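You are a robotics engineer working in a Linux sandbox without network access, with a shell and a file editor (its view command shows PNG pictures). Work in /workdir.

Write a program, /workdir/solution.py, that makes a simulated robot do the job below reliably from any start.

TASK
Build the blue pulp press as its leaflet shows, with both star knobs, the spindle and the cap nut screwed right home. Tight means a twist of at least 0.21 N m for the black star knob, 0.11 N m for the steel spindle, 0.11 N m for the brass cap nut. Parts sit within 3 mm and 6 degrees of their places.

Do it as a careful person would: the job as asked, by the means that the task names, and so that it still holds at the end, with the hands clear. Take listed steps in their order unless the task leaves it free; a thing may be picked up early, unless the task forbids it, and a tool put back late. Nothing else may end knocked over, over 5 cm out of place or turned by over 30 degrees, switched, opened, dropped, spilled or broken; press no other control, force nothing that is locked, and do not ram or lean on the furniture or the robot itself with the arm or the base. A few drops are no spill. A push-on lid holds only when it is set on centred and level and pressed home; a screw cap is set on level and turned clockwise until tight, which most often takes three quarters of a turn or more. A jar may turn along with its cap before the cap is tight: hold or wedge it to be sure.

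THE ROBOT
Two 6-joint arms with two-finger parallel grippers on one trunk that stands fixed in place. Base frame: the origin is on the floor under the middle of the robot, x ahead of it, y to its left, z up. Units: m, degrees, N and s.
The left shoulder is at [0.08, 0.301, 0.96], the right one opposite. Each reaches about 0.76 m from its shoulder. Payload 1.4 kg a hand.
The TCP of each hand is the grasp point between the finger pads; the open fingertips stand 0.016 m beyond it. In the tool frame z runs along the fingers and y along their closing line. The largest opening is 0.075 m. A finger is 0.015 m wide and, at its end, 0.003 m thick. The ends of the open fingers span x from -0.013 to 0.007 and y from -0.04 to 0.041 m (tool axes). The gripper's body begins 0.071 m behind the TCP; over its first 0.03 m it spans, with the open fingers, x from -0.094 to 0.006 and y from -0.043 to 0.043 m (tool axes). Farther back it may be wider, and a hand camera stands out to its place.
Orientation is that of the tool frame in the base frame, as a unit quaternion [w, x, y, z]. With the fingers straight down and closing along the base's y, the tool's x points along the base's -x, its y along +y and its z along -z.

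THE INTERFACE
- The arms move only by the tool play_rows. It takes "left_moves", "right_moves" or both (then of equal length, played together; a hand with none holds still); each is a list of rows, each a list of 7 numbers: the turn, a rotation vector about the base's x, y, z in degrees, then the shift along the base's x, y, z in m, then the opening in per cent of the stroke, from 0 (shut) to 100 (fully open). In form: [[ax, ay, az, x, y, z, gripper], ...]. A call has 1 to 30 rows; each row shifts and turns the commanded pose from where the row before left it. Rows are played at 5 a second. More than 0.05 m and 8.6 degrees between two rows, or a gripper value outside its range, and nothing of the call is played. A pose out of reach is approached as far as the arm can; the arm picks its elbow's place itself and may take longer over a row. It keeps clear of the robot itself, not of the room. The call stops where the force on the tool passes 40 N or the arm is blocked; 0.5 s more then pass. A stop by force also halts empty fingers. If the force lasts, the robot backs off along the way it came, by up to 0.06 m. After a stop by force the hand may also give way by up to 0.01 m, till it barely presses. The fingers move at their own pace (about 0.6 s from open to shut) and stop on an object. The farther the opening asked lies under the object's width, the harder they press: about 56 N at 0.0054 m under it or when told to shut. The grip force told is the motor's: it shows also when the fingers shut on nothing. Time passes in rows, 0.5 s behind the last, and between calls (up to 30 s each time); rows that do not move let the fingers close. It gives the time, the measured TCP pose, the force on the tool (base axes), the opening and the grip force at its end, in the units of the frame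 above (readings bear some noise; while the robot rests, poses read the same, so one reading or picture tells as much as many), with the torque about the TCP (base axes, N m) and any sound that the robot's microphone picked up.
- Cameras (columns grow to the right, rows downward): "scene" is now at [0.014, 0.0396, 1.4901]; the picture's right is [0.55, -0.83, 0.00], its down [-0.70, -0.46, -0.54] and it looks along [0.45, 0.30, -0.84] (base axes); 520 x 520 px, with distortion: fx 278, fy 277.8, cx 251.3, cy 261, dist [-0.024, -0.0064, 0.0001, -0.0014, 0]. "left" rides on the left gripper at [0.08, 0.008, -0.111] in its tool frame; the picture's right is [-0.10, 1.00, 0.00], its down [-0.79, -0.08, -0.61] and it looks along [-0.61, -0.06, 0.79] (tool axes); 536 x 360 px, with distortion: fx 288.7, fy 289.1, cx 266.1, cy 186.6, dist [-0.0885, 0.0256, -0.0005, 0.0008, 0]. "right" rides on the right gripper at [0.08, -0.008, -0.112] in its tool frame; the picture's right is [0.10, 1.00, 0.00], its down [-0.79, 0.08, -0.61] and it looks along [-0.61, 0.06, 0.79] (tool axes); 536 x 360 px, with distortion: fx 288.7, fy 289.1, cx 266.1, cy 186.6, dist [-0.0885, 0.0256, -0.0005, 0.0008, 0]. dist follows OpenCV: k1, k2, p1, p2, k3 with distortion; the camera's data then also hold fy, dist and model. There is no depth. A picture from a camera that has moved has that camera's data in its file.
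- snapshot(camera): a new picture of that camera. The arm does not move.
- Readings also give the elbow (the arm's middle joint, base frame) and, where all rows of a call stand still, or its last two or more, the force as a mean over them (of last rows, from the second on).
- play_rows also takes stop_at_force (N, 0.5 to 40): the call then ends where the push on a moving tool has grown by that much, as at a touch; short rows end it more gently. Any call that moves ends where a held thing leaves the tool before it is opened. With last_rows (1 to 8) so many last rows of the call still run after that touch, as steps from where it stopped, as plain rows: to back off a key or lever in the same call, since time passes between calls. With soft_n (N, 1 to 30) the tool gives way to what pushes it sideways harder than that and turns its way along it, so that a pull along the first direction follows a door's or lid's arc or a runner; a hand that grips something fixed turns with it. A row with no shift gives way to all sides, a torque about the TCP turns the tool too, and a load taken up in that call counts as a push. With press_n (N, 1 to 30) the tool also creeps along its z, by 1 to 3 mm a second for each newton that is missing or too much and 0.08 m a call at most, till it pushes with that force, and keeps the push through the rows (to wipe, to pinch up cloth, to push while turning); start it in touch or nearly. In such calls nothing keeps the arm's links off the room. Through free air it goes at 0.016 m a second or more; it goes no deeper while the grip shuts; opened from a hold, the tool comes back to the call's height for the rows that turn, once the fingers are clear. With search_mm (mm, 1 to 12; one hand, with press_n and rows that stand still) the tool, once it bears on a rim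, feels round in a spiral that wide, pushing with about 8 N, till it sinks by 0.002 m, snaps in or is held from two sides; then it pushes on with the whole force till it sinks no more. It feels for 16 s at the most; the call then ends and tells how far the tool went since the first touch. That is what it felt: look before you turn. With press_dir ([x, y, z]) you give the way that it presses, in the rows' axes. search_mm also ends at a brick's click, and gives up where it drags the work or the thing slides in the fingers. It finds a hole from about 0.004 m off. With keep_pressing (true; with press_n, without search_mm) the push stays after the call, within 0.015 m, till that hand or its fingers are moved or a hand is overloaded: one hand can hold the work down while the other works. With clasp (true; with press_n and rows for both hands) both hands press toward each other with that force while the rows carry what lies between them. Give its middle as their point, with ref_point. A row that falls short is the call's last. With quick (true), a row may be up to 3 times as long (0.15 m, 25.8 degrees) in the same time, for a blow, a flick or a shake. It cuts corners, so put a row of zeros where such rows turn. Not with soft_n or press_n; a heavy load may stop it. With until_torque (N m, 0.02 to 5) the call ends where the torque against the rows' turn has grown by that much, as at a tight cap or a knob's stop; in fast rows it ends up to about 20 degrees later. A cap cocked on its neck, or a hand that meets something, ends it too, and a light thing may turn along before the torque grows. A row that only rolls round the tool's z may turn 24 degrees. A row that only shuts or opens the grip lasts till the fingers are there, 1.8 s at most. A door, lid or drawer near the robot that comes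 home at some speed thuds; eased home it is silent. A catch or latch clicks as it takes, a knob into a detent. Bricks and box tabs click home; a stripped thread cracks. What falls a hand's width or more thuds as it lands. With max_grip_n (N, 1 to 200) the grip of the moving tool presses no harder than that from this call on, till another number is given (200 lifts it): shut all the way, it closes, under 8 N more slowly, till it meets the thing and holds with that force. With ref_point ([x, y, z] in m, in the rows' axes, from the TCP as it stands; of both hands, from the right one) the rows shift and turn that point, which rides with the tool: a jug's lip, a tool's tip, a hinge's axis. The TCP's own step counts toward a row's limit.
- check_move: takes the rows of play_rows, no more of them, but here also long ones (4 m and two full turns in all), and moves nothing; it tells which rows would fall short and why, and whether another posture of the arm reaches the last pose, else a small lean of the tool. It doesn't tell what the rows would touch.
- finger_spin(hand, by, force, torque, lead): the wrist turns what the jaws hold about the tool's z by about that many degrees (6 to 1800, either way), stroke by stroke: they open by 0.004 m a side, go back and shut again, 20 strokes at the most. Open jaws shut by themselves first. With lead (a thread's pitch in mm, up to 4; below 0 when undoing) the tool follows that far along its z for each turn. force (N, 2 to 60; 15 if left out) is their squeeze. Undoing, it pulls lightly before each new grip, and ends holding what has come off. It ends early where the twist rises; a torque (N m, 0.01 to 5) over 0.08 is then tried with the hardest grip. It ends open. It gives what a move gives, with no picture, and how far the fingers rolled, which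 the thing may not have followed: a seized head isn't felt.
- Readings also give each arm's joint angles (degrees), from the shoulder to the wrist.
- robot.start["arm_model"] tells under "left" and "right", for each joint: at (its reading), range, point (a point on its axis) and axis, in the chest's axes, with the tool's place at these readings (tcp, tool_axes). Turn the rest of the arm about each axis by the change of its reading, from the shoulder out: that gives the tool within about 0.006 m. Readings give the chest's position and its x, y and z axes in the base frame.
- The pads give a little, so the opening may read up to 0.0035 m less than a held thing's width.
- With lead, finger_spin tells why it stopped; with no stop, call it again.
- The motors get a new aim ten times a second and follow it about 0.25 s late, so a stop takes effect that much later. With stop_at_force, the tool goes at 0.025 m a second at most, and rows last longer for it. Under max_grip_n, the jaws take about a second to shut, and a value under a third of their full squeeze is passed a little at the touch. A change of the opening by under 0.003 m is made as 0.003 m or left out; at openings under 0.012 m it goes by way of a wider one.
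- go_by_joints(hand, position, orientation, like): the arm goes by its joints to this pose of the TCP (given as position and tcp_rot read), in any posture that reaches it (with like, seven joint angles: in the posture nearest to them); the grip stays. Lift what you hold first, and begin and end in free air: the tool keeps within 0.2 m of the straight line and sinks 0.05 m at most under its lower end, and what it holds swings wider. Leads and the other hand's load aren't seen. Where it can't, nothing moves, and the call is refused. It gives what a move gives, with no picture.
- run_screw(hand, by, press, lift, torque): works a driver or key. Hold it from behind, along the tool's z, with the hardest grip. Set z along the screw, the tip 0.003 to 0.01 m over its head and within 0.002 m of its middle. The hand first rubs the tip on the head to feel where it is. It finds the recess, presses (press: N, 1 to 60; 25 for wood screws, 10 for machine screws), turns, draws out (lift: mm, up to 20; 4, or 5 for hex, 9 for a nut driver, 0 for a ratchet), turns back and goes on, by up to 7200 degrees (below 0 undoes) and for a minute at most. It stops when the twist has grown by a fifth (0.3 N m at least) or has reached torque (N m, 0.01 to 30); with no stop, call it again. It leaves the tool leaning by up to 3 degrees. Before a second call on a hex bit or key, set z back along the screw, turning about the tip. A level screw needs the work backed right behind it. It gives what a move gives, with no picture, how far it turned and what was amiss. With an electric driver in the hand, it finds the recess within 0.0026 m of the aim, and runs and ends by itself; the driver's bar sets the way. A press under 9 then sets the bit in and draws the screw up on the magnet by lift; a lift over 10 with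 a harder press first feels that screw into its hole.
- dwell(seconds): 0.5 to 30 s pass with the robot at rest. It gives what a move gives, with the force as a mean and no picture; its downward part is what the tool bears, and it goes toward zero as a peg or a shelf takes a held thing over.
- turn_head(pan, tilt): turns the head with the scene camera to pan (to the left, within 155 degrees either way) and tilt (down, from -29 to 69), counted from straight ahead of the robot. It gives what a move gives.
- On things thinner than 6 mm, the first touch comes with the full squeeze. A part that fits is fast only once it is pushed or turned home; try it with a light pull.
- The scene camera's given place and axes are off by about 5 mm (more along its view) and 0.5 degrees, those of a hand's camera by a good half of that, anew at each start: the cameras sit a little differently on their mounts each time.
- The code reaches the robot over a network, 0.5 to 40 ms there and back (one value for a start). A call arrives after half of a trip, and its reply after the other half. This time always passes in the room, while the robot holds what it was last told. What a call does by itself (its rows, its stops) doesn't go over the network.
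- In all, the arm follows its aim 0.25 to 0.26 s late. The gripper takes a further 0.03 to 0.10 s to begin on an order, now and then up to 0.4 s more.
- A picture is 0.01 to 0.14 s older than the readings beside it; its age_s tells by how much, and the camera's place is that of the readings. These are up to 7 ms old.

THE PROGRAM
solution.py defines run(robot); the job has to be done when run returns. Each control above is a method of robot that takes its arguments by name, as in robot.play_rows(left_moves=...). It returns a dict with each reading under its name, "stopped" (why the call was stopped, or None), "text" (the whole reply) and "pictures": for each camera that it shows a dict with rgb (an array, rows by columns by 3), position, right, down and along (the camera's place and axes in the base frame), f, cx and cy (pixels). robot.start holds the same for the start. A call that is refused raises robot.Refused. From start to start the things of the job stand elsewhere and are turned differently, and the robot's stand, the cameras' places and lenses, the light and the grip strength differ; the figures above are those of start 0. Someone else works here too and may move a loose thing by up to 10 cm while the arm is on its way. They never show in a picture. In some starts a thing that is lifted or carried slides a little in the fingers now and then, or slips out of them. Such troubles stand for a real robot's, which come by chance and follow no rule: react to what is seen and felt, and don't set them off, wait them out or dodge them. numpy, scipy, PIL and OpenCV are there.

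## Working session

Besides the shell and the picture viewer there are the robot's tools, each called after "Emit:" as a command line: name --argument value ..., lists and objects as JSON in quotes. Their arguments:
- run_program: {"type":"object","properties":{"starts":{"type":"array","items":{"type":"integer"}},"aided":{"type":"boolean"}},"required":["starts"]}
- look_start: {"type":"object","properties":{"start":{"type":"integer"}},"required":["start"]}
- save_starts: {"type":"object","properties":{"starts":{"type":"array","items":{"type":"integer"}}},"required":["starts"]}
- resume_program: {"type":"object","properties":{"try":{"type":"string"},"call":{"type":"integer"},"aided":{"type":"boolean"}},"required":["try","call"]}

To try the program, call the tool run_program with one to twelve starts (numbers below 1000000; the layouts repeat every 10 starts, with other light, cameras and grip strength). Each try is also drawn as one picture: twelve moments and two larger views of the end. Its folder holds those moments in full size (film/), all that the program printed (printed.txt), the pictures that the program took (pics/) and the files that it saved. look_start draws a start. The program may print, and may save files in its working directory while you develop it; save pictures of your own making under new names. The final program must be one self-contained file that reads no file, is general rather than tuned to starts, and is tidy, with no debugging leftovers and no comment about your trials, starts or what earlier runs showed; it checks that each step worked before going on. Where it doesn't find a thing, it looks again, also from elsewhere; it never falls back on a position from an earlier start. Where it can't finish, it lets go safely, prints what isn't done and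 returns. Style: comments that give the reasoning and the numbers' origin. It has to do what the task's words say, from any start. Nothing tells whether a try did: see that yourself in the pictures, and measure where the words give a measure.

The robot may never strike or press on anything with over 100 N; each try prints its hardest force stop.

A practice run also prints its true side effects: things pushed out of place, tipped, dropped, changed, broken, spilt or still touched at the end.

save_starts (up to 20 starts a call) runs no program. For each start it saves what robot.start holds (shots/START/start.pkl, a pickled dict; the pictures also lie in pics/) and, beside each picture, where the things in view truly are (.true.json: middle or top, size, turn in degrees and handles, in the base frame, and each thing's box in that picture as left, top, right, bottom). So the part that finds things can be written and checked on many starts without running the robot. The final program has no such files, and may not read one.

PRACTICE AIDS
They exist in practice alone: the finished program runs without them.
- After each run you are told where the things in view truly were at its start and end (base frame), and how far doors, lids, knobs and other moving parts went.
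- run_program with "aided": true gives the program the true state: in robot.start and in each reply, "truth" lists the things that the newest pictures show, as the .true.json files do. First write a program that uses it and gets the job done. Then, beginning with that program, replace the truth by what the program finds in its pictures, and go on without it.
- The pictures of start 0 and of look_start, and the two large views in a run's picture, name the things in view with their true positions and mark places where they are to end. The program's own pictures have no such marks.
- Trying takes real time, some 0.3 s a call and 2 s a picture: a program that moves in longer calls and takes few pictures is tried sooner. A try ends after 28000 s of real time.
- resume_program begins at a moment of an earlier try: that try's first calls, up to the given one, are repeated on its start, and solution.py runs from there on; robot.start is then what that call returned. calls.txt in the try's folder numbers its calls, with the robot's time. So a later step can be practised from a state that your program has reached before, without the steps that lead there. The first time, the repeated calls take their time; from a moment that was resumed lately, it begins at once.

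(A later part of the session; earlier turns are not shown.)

```bash
cd /workdir; cat src/85_screwing.py src/90_run.py
```

```text
# ------------------------------------------------------------------------------ screwing
# The tilted hand swings round the part's axis, lets go, swings back and grips again.

LIGHT_GRIP, FIRM_GRIP = 15, 45      # N; the first slips at about 0.2 N m and so can't strip a thread
DOWNWARD = np.array([0, 0, 0, 0, 0, -2.0])      # N, to let a thread catch
WRIST_FRICTION = 0.2    # N m: the most that the twist reads while a part turns freely
WIND_UP = 0.045         # N m for each degree that the aim runs ahead of a part that is stuck


class Screwing(Handling):

    def screw(self, thing, seat):
        """Runs a part down in quick, light strokes. Within the pictures' error of its seat,
        or where it stops sinking, it is turned step by step with a firm grip till it's tight."""
        part = PARTS[thing.name]
        pitch, limit = part.pitch * MM, WRIST_FRICTION + 2 * part.tight
        arm, grasp, spins = self.plan_strokes(thing, seat)
        self.surround(arm, thing, grasp, spins[0] - bearing((inverse(seat.T) @ thing.T)[:3, 0]), 0.014)

        def path(spins, pitch=0):
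            axis = pose(seat.T[:3, :3], thing.T[:3, 3])
            return arm.joints(axis @ shift(z=pitch * (spins - spins[0]) / 360) @ grasp.tool(spins))

        def spin():
            middle = spins.mean()
            return middle + bearing((inverse(seat.T) @ arm.hand.T @ inverse(grasp.tool(middle)))[:3, 0])

        bias, turned, unseen, seen = np.zeros(6), 0, 0, height(thing, seat)
        stalled = resisted = False
        while True:
            if turned > 360 * (part.thread / part.pitch + 4):
                raise Mishap(f"the {thing.name} turns and turns")
            to_go = 360 * (height(thing, seat) - 0.4 * MM) / pitch
            firm = stalled or to_go < 30
            arm.grip(0, FIRM_GRIP if firm else LIGHT_GRIP)
            if abs(arm.opening - part.width * MM) > 5 * MM:
                raise Mishap(f"the fingers missed the {thing.name}")
            start = aim = spin()
            try:
                if not firm:
                    end = max(spins[-1], start - to_go)
                    arm.move(path(np.linspace(start, end, len(spins)), pitch), 1.2, False, 2, DOWNWARD)
                while firm and aim > spins[-1] and (arm.twist < limit or aim == start):
                    aim -= np.clip((limit + 0.05 - max(arm.twist, 0)) / WIND_UP, 2, 4 if resisted else 8)
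                    arm.play(arm.aims_along(path(np.array([start, aim]), pitch)[1:], DOWNWARD), 2)
                    self.note("step", start - aim, start - spin(), arm.twist)
                # Tight is what a fresh grip turns no farther than the pads give.
                resisted = arm.twist > (limit if firm else WRIST_FRICTION)
                tight = firm and resisted and start - spin() < 20
            except Halted:
                resisted, tight = True, False       # the part has forced the fingers off it
            angle = start - spin()
            self.note("stroke", firm, resisted, angle, arm.twist, arm.opening, height(thing, seat))
            drop = min(pitch * angle / 360, max(height(thing, seat), 0))
            thing.T = thing.T @ shift(z=-drop) @ turn("z", -angle)
            turned, unseen = turned + max(angle, 30), unseen + max(angle, 30)
            if resisted:
                arm.relax()
            arm.grip(grasp.gape(0.014))
            if not tight:
                Q = path(np.linspace(spin(), spins[0], len(spins)))
                arm.move(Q + np.outer(np.linspace(0, 1, len(Q)), bias), 1.2, False, 1)
                bias += 0.5 * (Q[-1] - arm.q).clip(-1, 1)
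            stalled = firm or resisted
            if resisted or unseen > 300:
                arm.play([], 2)
                thing.T = seat.T @ shift(z=height(thing, seat)) @ turn("z", bearing((inverse(seat.T) @ thing.T)[:3, 0]))
                self.eye_on(arm, thing, 1)
                self.note("high", gap(seat.T, thing.T))
                sunk, seen = seen - height(thing, seat), height(thing, seat)
                stalled = resisted or (seen < 2 * MM and sunk < 0.4 * pitch * unseen / 360)
                unseen = 0
            if tight:
                break
            ready = arm.pose(path(spins[:1])[0])
            if np.abs(gap(arm.hand.T, ready) / FAIR).max() > 2.2:
                arm.trim(ready, FAIR * [1, 1, 2, 1.6, 1.6, 0.6], PINCH, 4)
        arm.rise(top(thing) - carried(arm.hand.T, PINCH)[2] + 0.035)
        self.check_seat([arm], thing, seat, 0)


# ------------------------------------------------------------------------------- the job

class Job(Screwing):

    def __init__(self, robot):
        super().__init__(robot)
        self.placed, self.started, self.missing, self.carry = [], [], [], None

    def order(self):
        """The parts and their seats, in the order of the leaflet."""
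        hosts = {"base": self.base}
        for name, part in PARTS.items():
            if self.lacking(name):
                raise Mishap(f"a {name} is nowhere to be seen")
            # Of two like parts, each goes to the rod on its own side.
            alike = sorted(self.named(name), key=lambda t: t.T[:3, 3] @ self.base.T[:3, 0])
            for thing, place in zip(alike, part.seats):
                yield thing, Frame(place, hosts[part.host])
                hosts[name] = thing

    def hemmed_in(self, steps):
        """The parts that no hand will get at with ease, once the press has grown to their turn."""
        places, found = {thing: thing.local for thing, _ in steps}, []
        for thing, seat in steps:
            found += [thing] * int(self.holds(thing, thing.T).max() < 0.12)
            thing.local = seat.T
        for thing, place in places.items():
            thing.local = place
        return found

    def build(self):
        steps = list(self.order())
        awkward = self.hemmed_in(steps)
        for thing, seat in steps:
            if thing in awkward:
                self.persevere(lambda: thing not in self.hemmed_in(steps) or self.fetch(thing, seat),
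                               thing, seat, 5)
        for thing, seat in steps:
            if not self.persevere(lambda: self.advance(thing, seat), thing, seat, 12):
                raise Mishap(f"the {thing.name} could not be fitted")
            self.placed.append(thing.name)

    def persevere(self, step, thing, seat, tries):
        """Repeats a step till it reports success, starting afresh after each mishap."""
        trouble, self.setbacks = None, 0
        for _ in range(tries):
            try:
                if trouble:
                    self.recover(seat)
                    trouble = None
                if step():
                    return True
            except Mishap as mishap:
                trouble, self.setbacks = mishap, self.setbacks + 1
                print(f"{mishap}; trying again".capitalize())
                self.note("mishap", mishap)
                if isinstance(mishap, Lost) and mishap.thing not in self.missing:
                    self.missing.append(mishap.thing)
        if trouble:
            self.recover(seat)
        return False

    def fetch(self, thing, seat):
        """Moves a part to a handier place before its turn. Tells whether that is all that
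        can be done for it now."""
        place, host = seat.local, PARTS[thing.name].host
        while host != "base":       # its hosts are not in their places yet
            place, host = PARTS[host].seats[0] @ place, PARTS[host].host
        self.carry = self.plan(thing, Frame(place, self.base), early=True)
        if self.carry:
            self.take(thing, self.carry)
            self.set_down(self.carry)
            return True
        stroke = self.plan_rake(thing)
        if stroke:
            self.rake(thing, *stroke)
        return not stroke

    def advance(self, thing, seat):
        """One carry, and the screwing if it was the last. Tells whether the part is home."""
        if thing not in self.started:
            self.carry = self.plan(thing, seat)
            if self.carry is None:
                stroke = not thing.parent and self.plan_rake(thing)
                if not stroke:
                    raise Lost(thing, f"no hand gets at the {thing.name}")
                self.rake(thing, *stroke)
                return False
            self.take(thing, self.carry)
            if self.carry.stop is not None:
                self.set_down(self.carry)
                return False
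            self.insert(self.carry, seat)
            self.started.append(thing)
        if PARTS[thing.name].thread:
            self.screw(thing, seat)
        return True

    def recover(self, seat):
        """Frees the hands, and looks for whatever is not where it was thought to be."""
        for arm in self.arms:
            thing, rise = arm.held, 0.04
            if thing:
                arm.play([], 4)     # fingers that have lost their part take a moment to shut
            if thing and arm.opening < arm.gripped / 2:
                thing.attach(None)
                arm.held = None
                self.missing += [thing] * (thing not in self.missing)
            elif thing and norm(gap(thing.T, seat.T)[3:5]) < 0.02:
                rise = max(PARTS[thing.name].entry * MM + 0.02 - height(thing, seat), 0.01)
            if not arm.held and arm.asked == 0:
                arm.grip(arm.opening + 0.012)
            if self.clearance(arm, arm.q[None], arm.riders())[0] < ROOMY - MM:
                arm.rise(rise)
        for arm in self.arms:
            if arm.held:
                self.park(self.other(arm))
                try:
                    self.check_hold(arm)
                except Mishap:
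                    self.missing += [arm.held] * (arm.held not in self.missing)
                aside = self.plan(arm.held, seat, self.carry)
                if aside is None:
                    raise Mishap(f"there is no room to put the {arm.held.name} down")
                self.set_down(aside)
        while self.missing:
            thing = self.missing[0]
            self.find_again(thing)
            self.started = [t for t in self.started if t is not thing]
            self.missing.pop(0)

    def finish(self):
        """Leaves the hands empty and clear, and says what isn't done."""
        for arm in self.arms:
            for _ in range(3):
                try:
                    self.let_go(arm)
                    self.draw_back()
                    self.park(arm)
                    break
                except Mishap as mishap:
                    print(f"While clearing away: {mishap}")
        wanted = collections.Counter({name: len(part.seats) for name, part in PARTS.items()})
        undone = list((wanted - collections.Counter(self.placed)).elements())
        print("Not done: " + ", ".join(undone) if undone else "The press is built.")

    def let_go(self, arm):
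        """Lowers what a hand still holds till something bears it, and opens the fingers."""
        while arm.held:
            before = arm.hand.T[2, 3]
            with contextlib.suppress(Halted):
                arm.move(arm.line(shift(z=-0.015) @ arm.hand.T), 0.2, free=False)
            if before - arm.hand.T[2, 3] < 0.008:
                self.release(arm, None, 0.05)
        if arm.asked == 0:
            arm.grip(arm.opening + 0.012)


def run(robot):
    job = Job(robot)
    try:
        job.survey()
        job.build()
    except Mishap as mishap:
        print(f"Gave up: {mishap}")
    finally:
        job.finish()
```

```bash
cd /workdir; cat src/50_arm.py src/60_room.py
```

```text
# ----------------------------------------------------------------------- moving an arm

class Mishap(Exception):
    """A step went wrong in a way that a fresh attempt may put right."""


class Halted(Mishap):
    """The robot has ended a move early."""


class Lost(Mishap):
    """A thing has to be looked for before the next attempt."""

    def __init__(self, thing, why):
        super().__init__(why)
        self.thing = thing


class Arm:
    """One arm, driven joint by joint.

    The robot follows rows of tool poses, but its errors belong to the joints: each reads a
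    fixed angle wrong (`offset`) and trails its aim by its friction, and the whole arm sits a
    little askew on the trunk (`stand`). So all motion is planned in true joint angles, and
    the aim leads each moving joint by the lag that it will have.
    """

    PLAY = np.array([0.18, 0.06, 0, 0.03, 0.09, 0.07])      # a link trails its motor by this
    SCATTER = np.array([0.04, 0.1, 0.1, 0.35, 0.25, 0.2])   # of a joint's smallest moves

    def __init__(self, robot, name):
        self.robot, self.name, self.side = robot, name, SIDES[name]
        self.offset, self.held, self.gripped = np.zeros(6), None, 0
        self.stand = self.usual_stand = np.eye(4)
        self.learnt = np.zeros((2, 6))      # lag beyond the usual, going down and going up
        self.way, self.reading, self.trail = np.ones(6), 0, 0
        self.read(robot.start)
        self.aim, self.asked = self.reading, WIDEST
        self.mount = inverse(self.hand.T) @ camera_pose(robot.start["pictures"][name])

    def read(self, reply):
        w, x, y, z = reply[self.name + "_tcp_rot"]
        T = pose(Rotation.from_quat([x, y, z, w]).as_matrix(), reply[self.name + "_position"])
        before, self.reading = self.reading, joints_for(self.side, T)
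        self.trail = np.clip(self.trail + self.reading - before, -self.PLAY, self.PLAY)
        self.opening = max(reply[self.name + "_grip_width"], 0)
        self.twist = reply[self.name + "_moment"][2]    # against a clockwise turn, from above
        self.renew()

    def renew(self):
        """A new frame for the hand, so that earlier pictures keep theirs."""
        self.q = self.reading + self.offset - self.trail
        self.hand = Frame(self.pose(self.q))
        if self.held:
            self.held.parent = self.hand

    def believe(self):
        """Keeps, for the moves near here, what a picture has shown of the hand's pose."""
        self.stand = self.hand.T @ inverse(tool_pose(self.side, self.q))

    def pose(self, q):
        return self.stand @ tool_pose(self.side, q)

    def joints(self, T):
        return joints_for(self.side, inverse(self.stand) @ T)

    def balls(self, q, *riders):
        centres, radii = arm_balls(self.side, q, *riders)
        return carried(self.stand, centres), radii

    def leeway(self, q):
        return leeway(q - self.offset)

    def lead(self, q, way, push=np.zeros(6)):
        """Degrees by which the aim must lead joints that move `way` (1, -1, or 0 to rest in
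        the middle of their friction). The shoulder's friction grows with the reach. `push`
        is a twist and a force to bear on the work, besides the weight of what is held."""
        T = self.pose(q)
        reach = norm((T[:3, 3] - shoulder(self.side))[:2])
        friction = np.array([0.45, 0.3 + 2.4 * reach, 1.0, 0.8, 0.85, 0.8])
        if self.held:
            weight = np.array([0, 0, PARTS[self.held.name].weight])
            lever = carried(T @ self.held.local, self.held.shape.centre) - T[:3, 3]
            push = push + np.r_[np.cross(lever, weight), weight]
        effort = jacobian(self.side, q).T @ np.r_[push[:3], np.degrees(push[3:])] / STIFFNESS
        learnt = self.learnt.mean(0) + way * (self.learnt[1] - self.learnt[0]) / 2
        return way * (friction + self.PLAY) + learnt + effort

    def play(self, aims, rest=0, **options):
        """Sends aims (joint angles as read) as rows, split to stay within a row's limits."""
        grip, rows = 100 * self.asked / WIDEST, []
        aims = attainable(np.reshape(aims, (-1, 6)))
        poses = tool_pose(self.side, np.array([self.aim, *aims]))
        for step in gap(poses[:-1], poses[1:]) if len(aims) else ():
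            n = 1 + int(max(norm(step[:3]) / 8.55, norm(step[3:]) / 0.049))
            rows += [[*(step / n), grip]] * n
        rows += [[0] * 6 + [grip]] * rest
        calls = -(-len(rows) // 30)
        for i in range(calls):
            part = rows[i * len(rows) // calls:(i + 1) * len(rows) // calls]
            try:
                reply = self.robot.play_rows(**{self.name + "_moves": part}, **options)
            except self.robot.Refused as refusal:
                self.rebase()
                raise Halted(f"the {self.name} arm refused a move: {refusal}")
            self.read(reply)
            if reply["stopped"] or any(words in reply["text"] for words in ("out of reach", "leant on")):
                self.rebase()
                raise Halted(f"the {self.name} arm {reply['stopped'] or 'was hindered'}")
        if len(aims):
            self.aim = aims[-1]

    def rebase(self):
        """Rows count from the robot's own aim, which isn't known after a call that ended
        early. A move by the joints, to where the arm is anyway, sets it anew."""
        self.aim = attainable(self.reading + self.lead(self.q, np.zeros(6)))
        T = tool_pose(self.side, self.aim)
        x, y, z, w = Rotation.from_matrix(T[:3, :3]).as_quat()
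        try:
            self.read(self.robot.go_by_joints(hand=self.name, position=T[:3, 3].tolist(),
                                              orientation=[w, x, y, z]))
        except self.robot.Refused:
            self.aim = self.reading

    def aims_along(self, path, push=np.zeros(6)):
        """The aims for a path of true angles. Friction holds a joint best that has under 0.1
        degrees to go in all, if its aim leaves it in peace."""
        aims, reached, way = [], self.q, np.zeros(6)
        for q in path:
            moves = np.abs(q - reached) > np.where((q - reached) * way > 0, 0, 0.1)
            way = np.where(moves, np.sign(q - reached), way)
            reached = np.where(moves, q, reached)
            aims.append(np.where(way, reached - self.offset, self.reading)
                        + self.lead(q, way, push))
        self.way = way
        return aims

    def paced(self, corners, pace):
        """Rows through the corners that start and end gently. At a pace of 1 the fastest
        row takes the hand 35 mm or turns a joint 7 degrees."""
        Q = np.array([self.q, *corners])
        steps = np.diff(Q, axis=0)
        travel = [norm(jacobian(self.side, q + d / 2)[3:] @ d) for q, d in zip(Q, steps)]
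        cost = np.maximum(np.array(travel) / 0.035, np.abs(steps).max(1) / 7) / pace + 1e-6
        run = np.r_[0, np.cumsum(cost)]
        rows = np.arange(4 + int(run[-1])) + 0.5
        done = np.cumsum(np.minimum(np.minimum(rows / 3, rows[::-1] / 4), 1))
        return np.stack([np.interp(run[-1] * done / done[-1], run, q) for q in Q.T], 1)

    def move(self, corners, pace=1.0, free=True, rest=3, push=np.zeros(6)):
        """Moves through joint angles. In free air, what is left over teaches the lags."""
        path = self.paced(corners, pace)
        lately = path[-1] - (path[-5] if len(path) > 4 else self.q)
        self.play(self.aims_along(path, push), rest)
        if free:
            self.learn(path[-1], lately * self.way > 0.4, 0.5)

    def relax(self):
        """Puts the aims in the middle of the joints' friction, where nothing creeps."""
        self.play([self.reading + self.lead(self.q, np.zeros(6))])

    def learn(self, goal, joints, gain):
        miss = np.clip(goal - self.q, -1, 1) * joints
        self.learnt[(self.way > 0).astype(int), np.arange(6)] += gain * miss
        self.learnt = self.learnt.clip(-1.5, 1.5)

    def trim(self, goal, slack, point=np.zeros(3), tries=12):
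        """Nudges the tool's `point` to within `slack` (a twist) of its place at the pose
        `goal`. A joint sticks and then jumps, so only those move whose gain outweighs their
        scatter (which grows by a fifth of the step), and from rest they are first aimed a
        little short. Returns what is left, in units of the slack."""
        subsets = np.array(list(itertools.product((False, True), repeat=6)))
        way, short = np.zeros(6), np.zeros(6)
        for tried in range(tries + 1):
            here = self.hand.T @ shift(*point)
            miss = gap(here, goal @ shift(*point)) / slack
            if np.abs(miss).max() < 1 or tried == tries:
                break
            J = jacobian(self.side, self.q, here[:3, 3]) / slack[:, None]
            lever, Js = norm(J.T), J * subsets[:, None]
            Jt = np.swapaxes(Js, 1, 2)
            moves = np.linalg.solve(Jt @ Js + np.diag((0.2 * lever) ** 2), Jt @ miss[:, None])[..., 0]
            cost = (norm(moves @ J.T - miss) ** 2
                    + norm(lever * np.hypot(subsets * self.SCATTER, 0.2 * moves)) ** 2)
            step = moves[1 + cost[1:].argmin()]
            going_on, way = np.sign(step) == way, np.sign(step)
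            rested = self.reading + self.lead(self.q, 0.75 * way) + 0.7 * step
            creep = self.aim + way * np.maximum(0.8 * np.abs(step), 0.06 + short)
            before = self.q
            self.play([np.where(going_on & (way != 0), creep, rested)], 2)
            short = np.where((self.q - before) * way < 0.05, 0.08, 0)
        self.relax()
        return np.abs(miss).max()

    def sunk(self, q, depth, point):
        """The angles q with the shoulder moved so far that the tool's `point` is lower."""
        rate = jacobian(self.side, q, carried(self.pose(q), point))[5, 1]
        return q - [0, depth / rate, 0, 0, 0, 0]

    def sink(self, depth, point):
        """The last millimetres down are left to the shoulder, while friction holds the other
        joints: that way nothing jumps aside."""
        self.move([self.sunk(self.q, depth, point)], 0.05, free=False)

    def line(self, goal):
        """Joint angles along a straight line from here to a tool pose."""
        twist = gap(self.hand.T, goal)
        n = 2 + int(max(norm(twist[3:]) / 0.01, norm(twist[:3]) / 4))
        return self.joints(nudged(self.hand.T, np.outer(np.linspace(0, 1, n)[1:], twist)))

    def rise(self, height, pace=0.3):
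        """Straight up, as far as the joints allow."""
        path = self.line(shift(z=height) @ self.hand.T)
        path = path[np.cumprod(self.leeway(path) > -2) > 0]
        if len(path):
            self.move(path, pace, free=False)

    def grip(self, opening, force=200):
        self.asked = min(opening, WIDEST)
        self.play([], 1, max_grip_n=force)

    def riders(self, opening=None):
        """Balls for the fingers and for what they hold, in the tool's frame."""
        balls = finger_balls(self.opening if opening is None else opening)
        if self.held:
            skin = carried(self.held.local, self.held.shape.skin)
            balls = np.r_[balls, np.c_[skin, np.zeros(len(skin))]]
        return balls


def camera_pose(picture):
    axes = np.array([picture["right"], picture["down"], picture["along"]]).T
    return squared(pose(axes, picture["position"]))


# ------------------------------------------------------------ finding a way through the room

ROOMY = 0.025       # clearance on the way: at speed the hand strays by a good centimetre
PARKED = np.array([0, -35, 100, 80, 90, 0.0])   # folded over the shoulder, out of all views


class Room:
    """What stands where, and how the arms get about between it."""

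    def __init__(self, robot):
        self.robot = robot
        self.arms = [Arm(robot, name) for name in SIDES]
        self.head = Frame(camera_pose(robot.start["pictures"]["scene"]))
        self.things, self.clutter, self.fences = [], None, []
        self.table = 0.74           # a usual table; the first pictures measure it
        self.floor = ROD_TOP * MM   # till it is surveyed, things this high may stand anywhere
        self.dice = np.random.default_rng(0)

    def note(self, *what):
        pass

    def other(self, arm):
        return self.arms[arm is self.arms[0]]

    def look(self, arm=None):
        """A picture from an arm's hand, or else from the head."""
        name = arm.name if arm else "scene"
        picture = self.robot.snapshot(camera=name)["pictures"][name]
        return View(picture, Frame(arm.mount, arm.hand) if arm else self.head,
                    *self.in_the_way(arm))

    def in_the_way(self, looking):
        hands, balls = [TRUNK], [np.zeros((0, 4))]
        for arm in self.arms:
            hands.append(Thing("hand", hand_shape(arm.opening), np.eye(4), arm.hand))
            if arm is not looking:
                centres, radii = arm.balls(arm.q)
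                balls.append(np.c_[centres, radii + 3 * MM])
        return hands, np.concatenate(balls)

    def clearance(self, arm, Q, riders, ignore=(), alone=False):
        """The room round the arm at each of the joint angles Q, up to ROOMY."""
        centres, radii = arm.balls(Q, riders)
        P, r = centres.reshape(-1, 3), np.tile(radii, len(Q))
        room = np.minimum(P[:, 2] - self.table - self.floor - r, ROOMY)
        for thing in self.things + [TRUNK]:
            if thing is not arm.held and thing not in ignore:
                T, shape = thing.T, thing.shape
                near = norm(P - carried(T, shape.centre)) < shape.radius + r + room
                if near.any():
                    room[near] = np.minimum(
                        room[near], shape.distance(carried(inverse(T), P[near])) - r[near])
        for outward, bottles, wall in self.fences:
            out = P @ outward + r
            over = P[:, 2] - r - self.table - 0.1
            room = np.minimum(room, np.minimum(wall - out, np.maximum(bottles - out, over)))
        if self.clutter:
            low = P[:, 2] - r < self.clutter.maxes[2] + ROOMY
            room[low] = np.minimum(room[low], self.clutter.query(
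                P[low], distance_upper_bound=0.08)[0] - r[low] - 5 * MM)
        if not alone:
            # 20 mm more for the other arm, or the robot would take avoiding action itself.
            other = self.other(arm)
            C, R = other.balls(other.q, finger_balls(other.opening)[::3])
            near = (np.abs(P - P.clip(C.min(0), C.max(0))).max(1) < r + 0.09)
            room[near] = np.minimum(room[near], (cdist(P[near], C) - R).min(1) - r[near] - 0.02)
        return room.reshape(len(Q), -1).min(1)

    def route(self, arm, goal, roomy):
        """Corners of a clear path to the joint angles `goal`, or None. Detours are drawn at
        random, upwards and towards the shoulder only: no picture vouches for the far side."""
        riders, ends = arm.riders(), np.array([arm.q, goal])
        tips = arm.pose(ends)[:, :3, 3]
        tight = self.clearance(arm, ends, riders)

        def clear(Q):
            # Near an end in a tight spot, the room has only to grow with the distance.
            away = cdist(arm.pose(Q)[:, :3, 3], tips)
            need = np.minimum((tight - 3 * MM + 12 * roomy * np.maximum(away - 0.03, 0)).min(1), roomy - MM)
            return self.clearance(arm, Q, riders) >= need

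        def passable(a, b):
            n = 3 + int(np.abs(b - a) @ [0.5, 0.5, 0.4, 0.25, 0.2, 0.15] / 0.7)
            Q = np.linspace(a, b, n)
            return clear(Q[2::5]).all() and clear(Q).all()

        def shortest(Q):
            Q = np.r_[ends, Q]
            length, checked = cdist(*[Q * [1, 1, 0.8, 0.5, 0.4, 0.3]] * 2) + 3, set()
            while (before := dijkstra(length, indices=0, return_predecessors=True)[1])[1] >= 0:
                nodes = [1]
                while nodes[0] != 0:
                    nodes.insert(0, before[nodes[0]])
                for a, b in zip(nodes, nodes[1:]):
                    if (a, b) not in checked and not passable(Q[a], Q[b]):
                        length[a, b] = length[b, a] = np.inf
                        break
                    checked.add((a, b))
                else:
                    return list(Q[nodes[1:]])
            return None

        if tight[1] < -2 * MM:
            return None
        if passable(*ends):
            return [goal]
        n = 400
        T = arm.pose(ends[0] + self.dice.uniform(-0.6, 1.6, (n, 1)).clip(0, 1) * (ends[1] - ends[0]))
        swing = turn("z", bearing(T[:, :3, 3] - shoulder(arm.side)))[:, :3, :3]
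        step = self.dice.uniform([-1, -0.4, -0.1], [0.1, 0.4, 1], (n, 3))
        step *= self.dice.uniform(0.03, 0.3, (n, 1))
        T[:, :3, 3] += (swing @ step[..., None])[..., 0]
        over_ends = shift(z=np.array([0.03, 0.06, 0.1, 0.14, 0.18]))[:, None] @ arm.pose(ends)
        Q = arm.joints(np.r_[over_ends.reshape(-1, 4, 4), T])
        Q = Q[arm.leeway(Q) > 4]
        Q = Q[clear(Q)]
        folded = [PARKED + [q[0], 0, 0, 0, 0, 0] for q in ends]
        return shortest(Q[:24]) or shortest(np.r_[Q[:60], folded])

    def travel(self, arm, goal, insist=True):
        """Goes to the joint angles `goal`, the slower the less room there is. Tells whether
        there was a way."""
        arm.stand = arm.usual_stand
        arm.renew()
        corners = arm.leeway(goal) > 0 and self.route(arm, goal, ROOMY)
        if not corners and insist and self.park(self.other(arm)):
            corners = self.route(arm, goal, ROOMY)
        if not corners and (insist or goal is PARKED):
            corners = arm.leeway(goal) > -2 and self.route(arm, goal, ROOMY / 2)
        if not corners and insist:
            raise Mishap(f"no clear way for the {arm.name} arm")
        for corner in corners or ():
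            Q = np.linspace(arm.q, corner, 13)[1:]
            pace = np.clip(self.clearance(arm, Q, arm.riders()) / ROOMY, 0.3, 0.7 if arm.held else 1)
            last = corner is corners[-1] and goal is not PARKED
            arm.move(Q, pace, free=last, rest=3 * last)
        return bool(corners)

    def park(self, arm):
        """Folds an arm away; tells whether it moved."""
        return np.abs(arm.q - PARKED).max() > 5 and self.travel(arm, PARKED, insist=False)

    def draw_back(self, rise=0.04):
        """Lifts any hand that is close to something."""
        for arm in self.arms:
            if self.clearance(arm, arm.q[None], arm.riders())[0] < ROOMY - MM:
                arm.rise(rise)

    def vantages(self, arm, target, near, far, n=12000):
        """Random clear joint angles from which the hand's camera faces a point, with the
        cameras' poses. The point lies above the fingertips in the picture, or between them."""
        draw = lambda low, high: self.dice.uniform(low, high, n)
        heading = bearing(target - shoulder(arm.side)) + draw(-80, 80)
        T = (turn("z", heading) @ turn("y", -draw(-20, 65)) @ turn("x", draw(-15, 15)) @ DOWN)
        up = draw(-0.1, 0.45)
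        ray = unit(np.c_[draw(-1, 1) * np.where(up > 0.25, 0.35, 0.08), -up, np.ones(n)])
        T[:, :3, 3] = target - (T @ arm.mount @ shift(*(ray.T * draw(near, far))))[:, :3, 3]
        Q = arm.joints(T)
        Q = Q[(arm.leeway(Q) > 6) & (Q[:, 1] > PARKED[1] - 10)][:400]
        Q = Q[self.clearance(arm, Q, arm.riders()) >= ROOMY - MM] if len(Q) else Q
        return Q, arm.pose(Q) @ arm.mount

    def share_in_view(self, arm, cameras, P):
        """For each pose of a hand's camera, the share of the points that it would show past
        its own fingers. The picture spans 40 degrees to each side and 30 upwards."""
        C = carried(inverse(cameras), P).reshape(-1, 3)
        shown = (np.abs(C[:, :2]) < C[:, 2:] * [0.85, 0.58]).all(1)
        shown[shown] = ~hand_shape(arm.opening).hides(carried(arm.mount, C[shown]), arm.mount[:3, 3])
        return shown.reshape(len(cameras), -1).mean(1)
```

```bash
cd /workdir; cat src/75_planning.py; cat src/20_parts.py
```

```text
# -------------------------------------------------------------------- choosing the grasps
# The press stands too far off for fingers that point straight down. So the hand is tilted
# about its closing line: the pads stay upright, and a part stays as level as it was taken.

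PINCH = np.array([0, 0, 8 * MM])    # where the pads hold a part, in the tool's frame
TIP = shift(z=0.016)                # the fingers' ends
SHAFT = 9.8 * MM                    # of the spindle, between its collar and its tip
SPINS = np.arange(0.0, 360, 7.5)


class Grasp(NamedTuple):
    unspun: np.ndarray      # the tool's pose in the part's frame
    width: float

    def tool(self, spin):
        return turn("z", spin) @ self.unspun

    def gape(self, spare):
        return min(self.width + (spare / 2 if self.width == SHAFT else spare), WIDEST)


@functools.cache
def grasps(name):
    """All ways to hold a part, and a table over them and the spins about the part's axis
    of how good they are: 0 where the hand would meet the part short of its pads."""
    part, pinch = PARTS[name], shift(*-PINCH)
    found = [Grasp(at(z=part.pinch) @ turn("y", -tilt) @ DOWN @ pinch, part.width * MM)
             for tilt in range(-180, 180, 5)]
    if name == "spindle":
        # Where it lies across the reach, the fingertips take its collar by the two faces.
        found += [Grasp(at(16, z=44) @ turn("y", -90) @ turn("z", roll) @ pinch, 15.5 * MM)
                  for roll in (90, -90)]
        # Its shaft may be within reach where the collar is not.
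        found += [Grasp(at(z=66.5) @ turn("y", -tilt) @ DOWN @ at(z=-11), SHAFT)
                  for tilt in range(-70, -15, 5)]
    good = np.zeros((len(found), len(SPINS)))
    for row, grasp in zip(good, found):
        balls = np.r_[finger_balls(grasp.width + 4 * MM), body_balls(1)[3]]
        P = carried(grasp.tool(SPINS), balls[:, :3]).reshape(-1, 3)
        row[:] = (SHAPES[name].distance(P).reshape(len(SPINS), -1) > balls[:, 3]).all(1)
        row *= 1 if grasp.width == part.width * MM else 0.5 if grasp.width == SHAFT else 0.9
    return found, good


class Carry(NamedTuple):
    """One pick and place: the spins are about the part's axis, at its start and its goal."""
    arm: Arm
    grasp: Grasp
    spin: float
    spin_there: float
    origin: np.ndarray      # where the part is taken from
    stop: np.ndarray        # a resting place on the way, or None for the part's seat


class Planner(Survey):

    setbacks = 0        # with each one the choice gets more random, so as not to repeat it

    def ease(self, arm, tools, opening, rise, thing):
        """How comfortably an arm reaches tool poses, and those up to `rise` above them: 0 where
        it can't, and 1 with 15 degrees to each joint's limit and 8 mm round the hand."""
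        Q = arm.joints(np.array([tools, raised(tools, rise / 2), raised(tools, rise), shift(z=rise) @ tools]))
        ease = np.clip((arm.leeway(Q).min(0) - 2) / 13, 0, 1)
        for q in Q:
            if ease.any():
                room = self.clearance(arm, q[ease > 0], finger_balls(opening), [thing], alone=True)
                ease[ease > 0] = np.minimum(ease[ease > 0], np.clip((room - MM) / (7 * MM), 0, 1))
        return ease

    def holds(self, thing, T, rise=0.05, spare=0.018):
        """The ease of a part's grasps at the pose T: a table over arms, grasps and spins."""
        found, good = grasps(thing.name)
        tools = T @ np.array([grasp.tool(SPINS) for grasp in found])
        # A tilt of 25 degrees reaches well and leaves the camera a good view. Pads that lean
        # by over 30 degrees can't get round a lying part, but for a shaft that has room under it.
        good = good * (1 - (155 - lean(tools)) ** 2 / 8000) * (lean(tools) > 105)
        good *= np.abs(tools[..., 2, 1]) < [[0.8 * (lean(T) > 45) if g.width == SHAFT else 0.5] for g in found]
        table = np.zeros((len(self.arms),) + good.shape)
        for ease, arm in zip(table, self.arms):
            for gape in {grasp.gape(spare) for grasp in found}:
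                chosen = (good > 0) & np.array([[grasp.gape(spare) == gape] for grasp in found])
                ease[chosen] = good[chosen] * self.ease(arm, tools[chosen], gape, rise, thing)
        return table * self.dice.uniform(1 - min(0.25 * self.setbacks, 0.8), 1, table.shape[:2] + (1,))

    def resting_places(self, thing):
        """Poses in which a part could be put down for a new grasp: among the places where
        the parts first lay, the free one that is handiest for each arm, and for both."""
        P = self.bench
        room = np.min([apart(t, P + 5 * MM * UP) for t in self.things if t is not thing], 0)
        room -= thing.shape.radius
        away = np.array([norm((P - shoulder(arm.side))[:, :2]) for arm in self.arms])
        rest = LYING if thing.name == "spindle" else np.eye(4)
        yaws = np.arange(0.0, 360, 30) if thing.name in ("spindle", "dish", "yoke") else np.zeros(1)
        places = []
        for distance in (*away, away.max(0)):
            merit = np.minimum(room, 0.07) - 0.5 * np.abs(distance - 0.35) - 9 * (room < 0.012)
            if merit.max() > -1:
                places += list(shift(*P[merit.argmax()]) @ turn("z", yaws) @ rest)
        return places

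    def plan(self, thing, seat, begun=None, early=False):
        """The next carry towards a part's seat, or None if no hand gets at the part. It ends
        on the table if it's too `early` for the part, or if it was `begun` and went wrong."""
        part, found = PARTS[thing.name], grasps(thing.name)[0]
        period = len(SPINS) // part.turns if part.turns else 1

        def kept(table):
            # A part keeps its grasp through a carry, but for the spins that look alike.
            return neighbourly(table).reshape(-1, len(SPINS) // period, period)

        def link(a, b):
            return np.sqrt(a.max(1) * b.max(1))

        start = kept(self.holds(thing, thing.T))
        goal, stop = kept(self.holds(thing, seat.T, part.entry * MM + 0.03, 0.008)), None
        direct = -1 if begun or early else link(start, goal).max()
        if begun:
            held = np.zeros((len(self.arms), len(found), len(SPINS)))
            held[self.arms.index(begun.arm), [g is begun.grasp for g in found], SPINS == begun.spin] = 1
            start = kept(held)
        if direct < 0.45 and start.any():
            places = self.resting_places(thing) + ([begun.origin] if begun else [])
            tables = [kept(self.holds(thing, T)) for T in places]
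            onward = [link(a, goal).max() for a in tables]
            onward = [max(onward[i], *[0.6 * min(link(a, b).max(), more) for b, more in zip(tables, onward)])
                      for i, a in enumerate(tables)]
            merit = [0.6 * np.sqrt(link(start, a).max() * more) for a, more in zip(tables, onward)]
            self.note("staging", direct, max(merit, default=0), max(onward, default=0))
            if max(merit, default=0) > direct:
                goal, stop = tables[np.argmax(merit)], places[np.argmax(merit)]
        merit = link(start, goal)
        if not merit.any() or (stop is None and direct < 0):
            return None
        row, column = np.unravel_index(merit.argmax(), merit.shape)
        spins = [SPINS[table[row, :, column].argmax() * period + column] for table in (start, goal)]
        self.note("plan", thing.name, merit.max(), row // len(found), row % len(found) * 5 - 180, *spins, stop is None)
        return Carry(self.arms[row // len(found)], found[row % len(found)], *spins,
                     begun.origin if begun else thing.T, stop)

    def plan_rake(self, thing):
        """For a part that lies too far off to be pinched: an arm, and its poses (from the
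        part's origin) at the start and the end of a stroke that draws the part nearer with the
        shut fingertips. With the hand rolled on its side, its camera stays off the table."""
        centre, skin = spot_under(thing, self.table), carried(thing.T, thing.shape.skin)
        arm = min(self.arms, key=lambda a: norm(shoulder(a.side) - centre))
        heading, options = bearing(centre - shoulder(arm.side)), []
        near = [t for t in self.things if apart(t, centre + 5 * MM * UP) < thing.shape.radius + 0.06]
        tips, shanks = np.split(finger_balls(0), [30])
        P, r = tips[:, :3], tips[:, 3]

        def stages(X, more=0):
            """Poses over the start, and at the start, middle and end. The fingers are aimed
            `up` mm over the table, which stops them if that is less than 0."""
            yaw, tilt, roll, along, across, up = X.T
            T = (shift(*centre) @ turn("z", heading + aside) @ at(along, across) @ turn("z", yaw - aside)
                 @ turn("y", -tilt) @ DOWN @ turn("z", roll) @ inverse(TIP))
            # The hand ends steeper than it began, so that the wrist stays where it is.
            twist = np.r_[-220 * np.cross(UP, pull), pull]
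            T = np.array([nudged(T @ TIP, share * twist) for share in (0, 0, 0.5, 1)]) @ inverse(TIP)
            lowest = (carried(T, P)[..., 2] - r).min(-1)
            T[..., 2, 3] += self.table + np.maximum(up + more, 0) * MM - lowest
            T[0, :, 2, 3] += top(thing) - self.table + 0.012
            return T

        def merit(X):
            """The worst of a stroke's margins: 0 where it just works, and 1 with ease."""
            T = stages(X)
            Q, B = arm.joints(T), carried(T[1], P)
            spare = np.min([apart(t, B + rise * UP) - r for t in near for rise in (0, 8 * MM)], (0, 2))
            B = carried(stages(X, 3)[1], P)     # the hand may be this much too high
            bite = r - apart(thing, B + 8 * MM * unit(pull))
            touch = (B[np.arange(len(B)), bite.argmax(1)] - centre) / MM
            room = np.min([self.clearance(arm, q, shanks, [thing], True) for q in Q], 0)
            # The push goes through the part's middle, and so low that nothing topples.
            margins = np.minimum([
                (arm.leeway(Q).min(0) - 2) / 3, (room / MM - 3) / 6, (spare / MM - 1) / 2.5,
                (bite.max(1) / MM - 2) / 3, 1.5 - np.abs(np.cross(touch, unit(pull))[:, 2]) / 4,
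                (15 - touch[:, 2]) / 5], 1)
            return margins.min(0) + 0.1 * margins.mean(0) - 0.1

        reach = thing.shape.radius / MM + 8
        low, high = np.array([[-50, 25, -115, -reach, -10, -3], [50, 80, 115, reach, 10, 9]])
        for aside in (0, -20, 20, -40, 40, -60, 60):
            pull = -turn("z", heading + aside)[:3, 0] * (0.045 if abs(aside) < 30 else 0.03)
            if any(apart(t, np.r_[skin + pull / 2, skin + pull]).min() < 0 for t in near if t is not thing):
                continue
            # Random strokes first; then the best are varied, by less and less.
            X = self.dice.uniform(low, high, (20000, 6))
            T = stages(X)[:2]
            ends = carried(T[1], TIP[:3, 3])
            X = X[(arm.leeway(arm.joints(T)).min(0) > 0) & (apart(thing, ends) > 2 * MM)
                  & (apart(thing, ends + 9 * MM * unit(pull)) < 2 * MM)][:600]
            for scatter in np.geomspace(0.07, 0.01, 12) if len(X) else ():
                best = X[np.argsort(-merit(X))[:25]]
                varied = self.dice.normal(self.dice.choice(best, 200), scatter * (high - low))
                X = np.r_[best, varied.clip(low, high)]
            if len(X) and (worst := merit(X[:1])[0]) > 0:
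                eased = self.holds(thing, shift(*pull) @ thing.T).max()
                self.note("rake", aside, worst, eased)
                stroke = at(z=2 * min(X[0, 5], 0)) @ stages(X[:1])[1::2, 0]
                options.append((worst + min(eased, 0.5) - abs(aside) / 100, stroke))
        if options:
            return arm, *(shift(*-thing.T[:3, 3]) @ max(options, key=lambda option: option[0])[1])
        return None

    def plan_strokes(self, thing, seat):
        """The arm, the grasp and the run of spins that turn a part best. A long stroke saves
        regrips, but its ends must not be awkward."""
        table = self.holds(thing, seat.T, PARTS[thing.name].thread * MM + 0.03, 0.012)
        worst, best = table, (0,)
        for n in range(1, 19):
            worst = np.minimum(worst, np.roll(table, n, -1))
            merit = np.minimum(worst, 0.55) * n / (n + 4) + 0.05 * worst
            if merit.max() > best[0]:
                best = (merit.max(), n, *np.unravel_index(merit.argmax(), merit.shape))
        if not best[0]:
            raise Mishap(f"no hand can turn the {thing.name}")
        _, n, side, row, first = best
        self.note("strokes", thing.name, best[0], side, row * 5 - 180, SPINS[first], n * 7.5)
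        return self.arms[side], grasps(thing.name)[0][row], SPINS[first] - SPINS[:n + 1]


def raised(tool, rise):
    """A tool pose moved up along the plane of its pads."""
    up = UP - tool[..., 2:3, 1] * tool[..., :3, 1]
    return pose(tool[..., :3, :3], tool[..., :3, 3] + rise * up / up[..., 2:])


def apart(thing, P):
    """The distances of points from a thing."""
    return thing.shape.distance(carried(inverse(thing.T), P.reshape(-1, 3))).reshape(P.shape[:-1])


def top(thing):
    return carried(thing.T, thing.shape.skin)[:, 2].max()


def neighbourly(ease):
    """Prefers the middle of a range of good spins."""
    return np.where(ease > 0, 0.6 * ease + 0.4 * np.mean(
        [np.roll(ease, k, -1) for k in range(-4, 5)], 0), 0)


# ------------------------------------------------------------------------ the press
# Sizes in mm, measured in close pictures of the parts. Each part's origin is the middle
# of its underside as it sits in the press. The base's x runs through both rods and its
# tongue points along -y.

RODS = (-75, 75)
ROD_TOP = 176
CUP_RING = -82.4

SHAPES = {
    "base": Shape(
        Prism(0, 11.5, box(-97.7, 97.7, -53.7, 53.7, 18), seen="bt"),
        Prism(0, 11.5, box(-30.8, 30.8, -112.7, 0, 18), seen="bt"),
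        Tube(11.5, 16.8, 24.5, 22.4, at=at(y=CUP_RING), seen="o"),
        Tube(11.5, 46, 39.2, top=30.3, seen="bs"),
        Tube(46, 52.5, 48.4, seen=""),
        Tube(46, 61, 51.7, 48.2, seen="btos"),
        *[Tube(11.5, 62, 15.4, top=11.9, at=at(x)) for x in RODS],
        *[Tube(62, ROD_TOP, 4, at=at(x), seen="ts") for x in RODS]),
    "cup": Shape(Tube(1.4, 32.4, 20, 19.9, top=23, seen="btos"), Tube(0, 2, 19, seen="")),
    "dish": Shape(
        Tube(0, 21.6, 46, 43, seen="btos"), Tube(0, 4, 43, seen="t"), Tube(4, 13, 3, seen="s"),
        Tube(45, 74.8, 6.8, 3.2, at=at(z=7.7) @ turn("x", 90), seen="tos"),
        *[Prism(4, 12, box(35, 43, -4, 4), at=turn("z", a), seen="")
          for a in (45, 135, 225, 315)]),
    "disc": Shape(Tube(0, 14, 29, 4.1)),
    "basket": Shape(Tube(0, 60, 34, 31)),
    "ram": Shape(Tube(0, 8, 30), Tube(8, 60, 10.6)),
    "pillar": Shape(Tube(0, 80, 10, 5.3)),
    "yoke": Shape(
        Prism(0, 18, box(-66, -10, -10, 10), seen="bt"),
        Prism(0, 18, box(10, 66, -10, 10), seen="bt"),
        Tube(0, 18, 17.9, 8, seen="bts"), Tube(18, 22, 13, 9, seen="btos"),
        *[Tube(0, 18, 14.9, 4.5, at=at(x)) for x in RODS]),
    "knob": Shape(
        Prism(7, 21, rounded([(10.8 * np.sin(a), -10.8 * np.cos(a))
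                              for a in np.radians(range(0, 360, 72))], 5.7)),
        Tube(0, 7, 9, seen="bs"), Tube(20.5, 21, 4, seen="t")),
    "spindle": Shape(
        Tube(0, 2, 4.8, top=6.4, seen="b"), Tube(2, 36.2, 6.5, seen="s"), Tube(36.2, 51.6, 14.2),
        Tube(51.6, 74.4, 4.9, seen="ts"), Tube(74.4, 86, 2.8, seen="ts")),
    "wheel": Shape(Tube(0.5, 7.5, 40, 31), Tube(0, 23.7, 13.1, 5.4, seen="tos")),
    "nut": Shape(Tube(0, 12, 12.5), Tube(12, 15.8, 11.1, top=9, seen="s"),
                 Tube(15.8, 19.6, 9, top=3, seen="s")),
    "holder": Shape(
        Prism(0, 7.5, box(-26, 26, -75, 75, 6), seen="bt"),
        Tube(7.5, 47, 14, 8, at=at(y=52), seen="btos"),
        *[Tube(7.5, 30, 3.5, at=at(y=y), seen="") for y in (-4, -54)]),
    "leaflet": Shape(
        Prism(-8, 0, box(-213, 213, -5, 320), at=at(z=6) @ turn("x", 56), seen=""),
        Outline([(-213, 100, 0), (-213, 0, 0), (213, 0, 0), (213, 100, 0)],
                at=at(z=6) @ turn("x", 52))),
}


class Part(NamedTuple):
    """How a part is held and where it goes; lengths in mm."""
    pinch: float        # height at which the fingers take it
    width: float        # its width there
    squeeze: float      # N
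    weight: float       # N, from its size and material
    host: str           # the part that guides it to its place
    seats: list         # that place, in the host's frame
    entry: float        # height over the seat at which the host begins to guide it
    play: float         # how far off centre it still goes in
    turns: int = 0      # how many turned positions look and fit alike; 0 for a round part
    thread: float = 0   # height over the seat at which it stops sliding and must be turned
    pitch: float = 0
    tight: float = 0    # N m, as the task asks


# In the order of the leaflet.
PARTS = {
    "cup": Part(24, 45, 12, 0.2, "base", [at(y=CUP_RING, z=11.5)], 5.3, 2),
    "dish": Part(16, 6, 40, 0.8, "base", [at(z=52.5)], 8.5, 2, turns=1),
    "disc": Part(12.5, 58, 25, 0.3, "dish", [at(z=4)], 9, 1),
    "basket": Part(48, 68, 25, 0.8, "dish", [at(z=4)], 14, 1),
    "ram": Part(54, 21, 30, 0.3, "basket", [at(z=14)], 46, 1),
    "pillar": Part(60, 20, 30, 0.5, "base", [at(x, z=62) for x in RODS], ROD_TOP - 62, 1.3),
    "yoke": Part(15, 36, 40, 0.8, "base", [at(z=142)], ROD_TOP - 142, 0.8, turns=2),
    "knob": Part(15.5, 32, 20, 0.2, "base", [at(x, z=160) for x in RODS], ROD_TOP - 160, 1,
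                 thread=7.5, pitch=1.25, tight=0.21),
    "spindle": Part(46, 29, 30, 0.8, "yoke", [at(z=-10.2)], 32.2, 1, thread=11.4, pitch=2, tight=0.11),
    "wheel": Part(21, 26, 30, 0.4, "spindle", [at(z=52)], 34, 1),
    "nut": Part(14, 25, 20, 0.3, "spindle", [at(z=76)], 10, 1, thread=6, pitch=1, tight=0.11),
}
```

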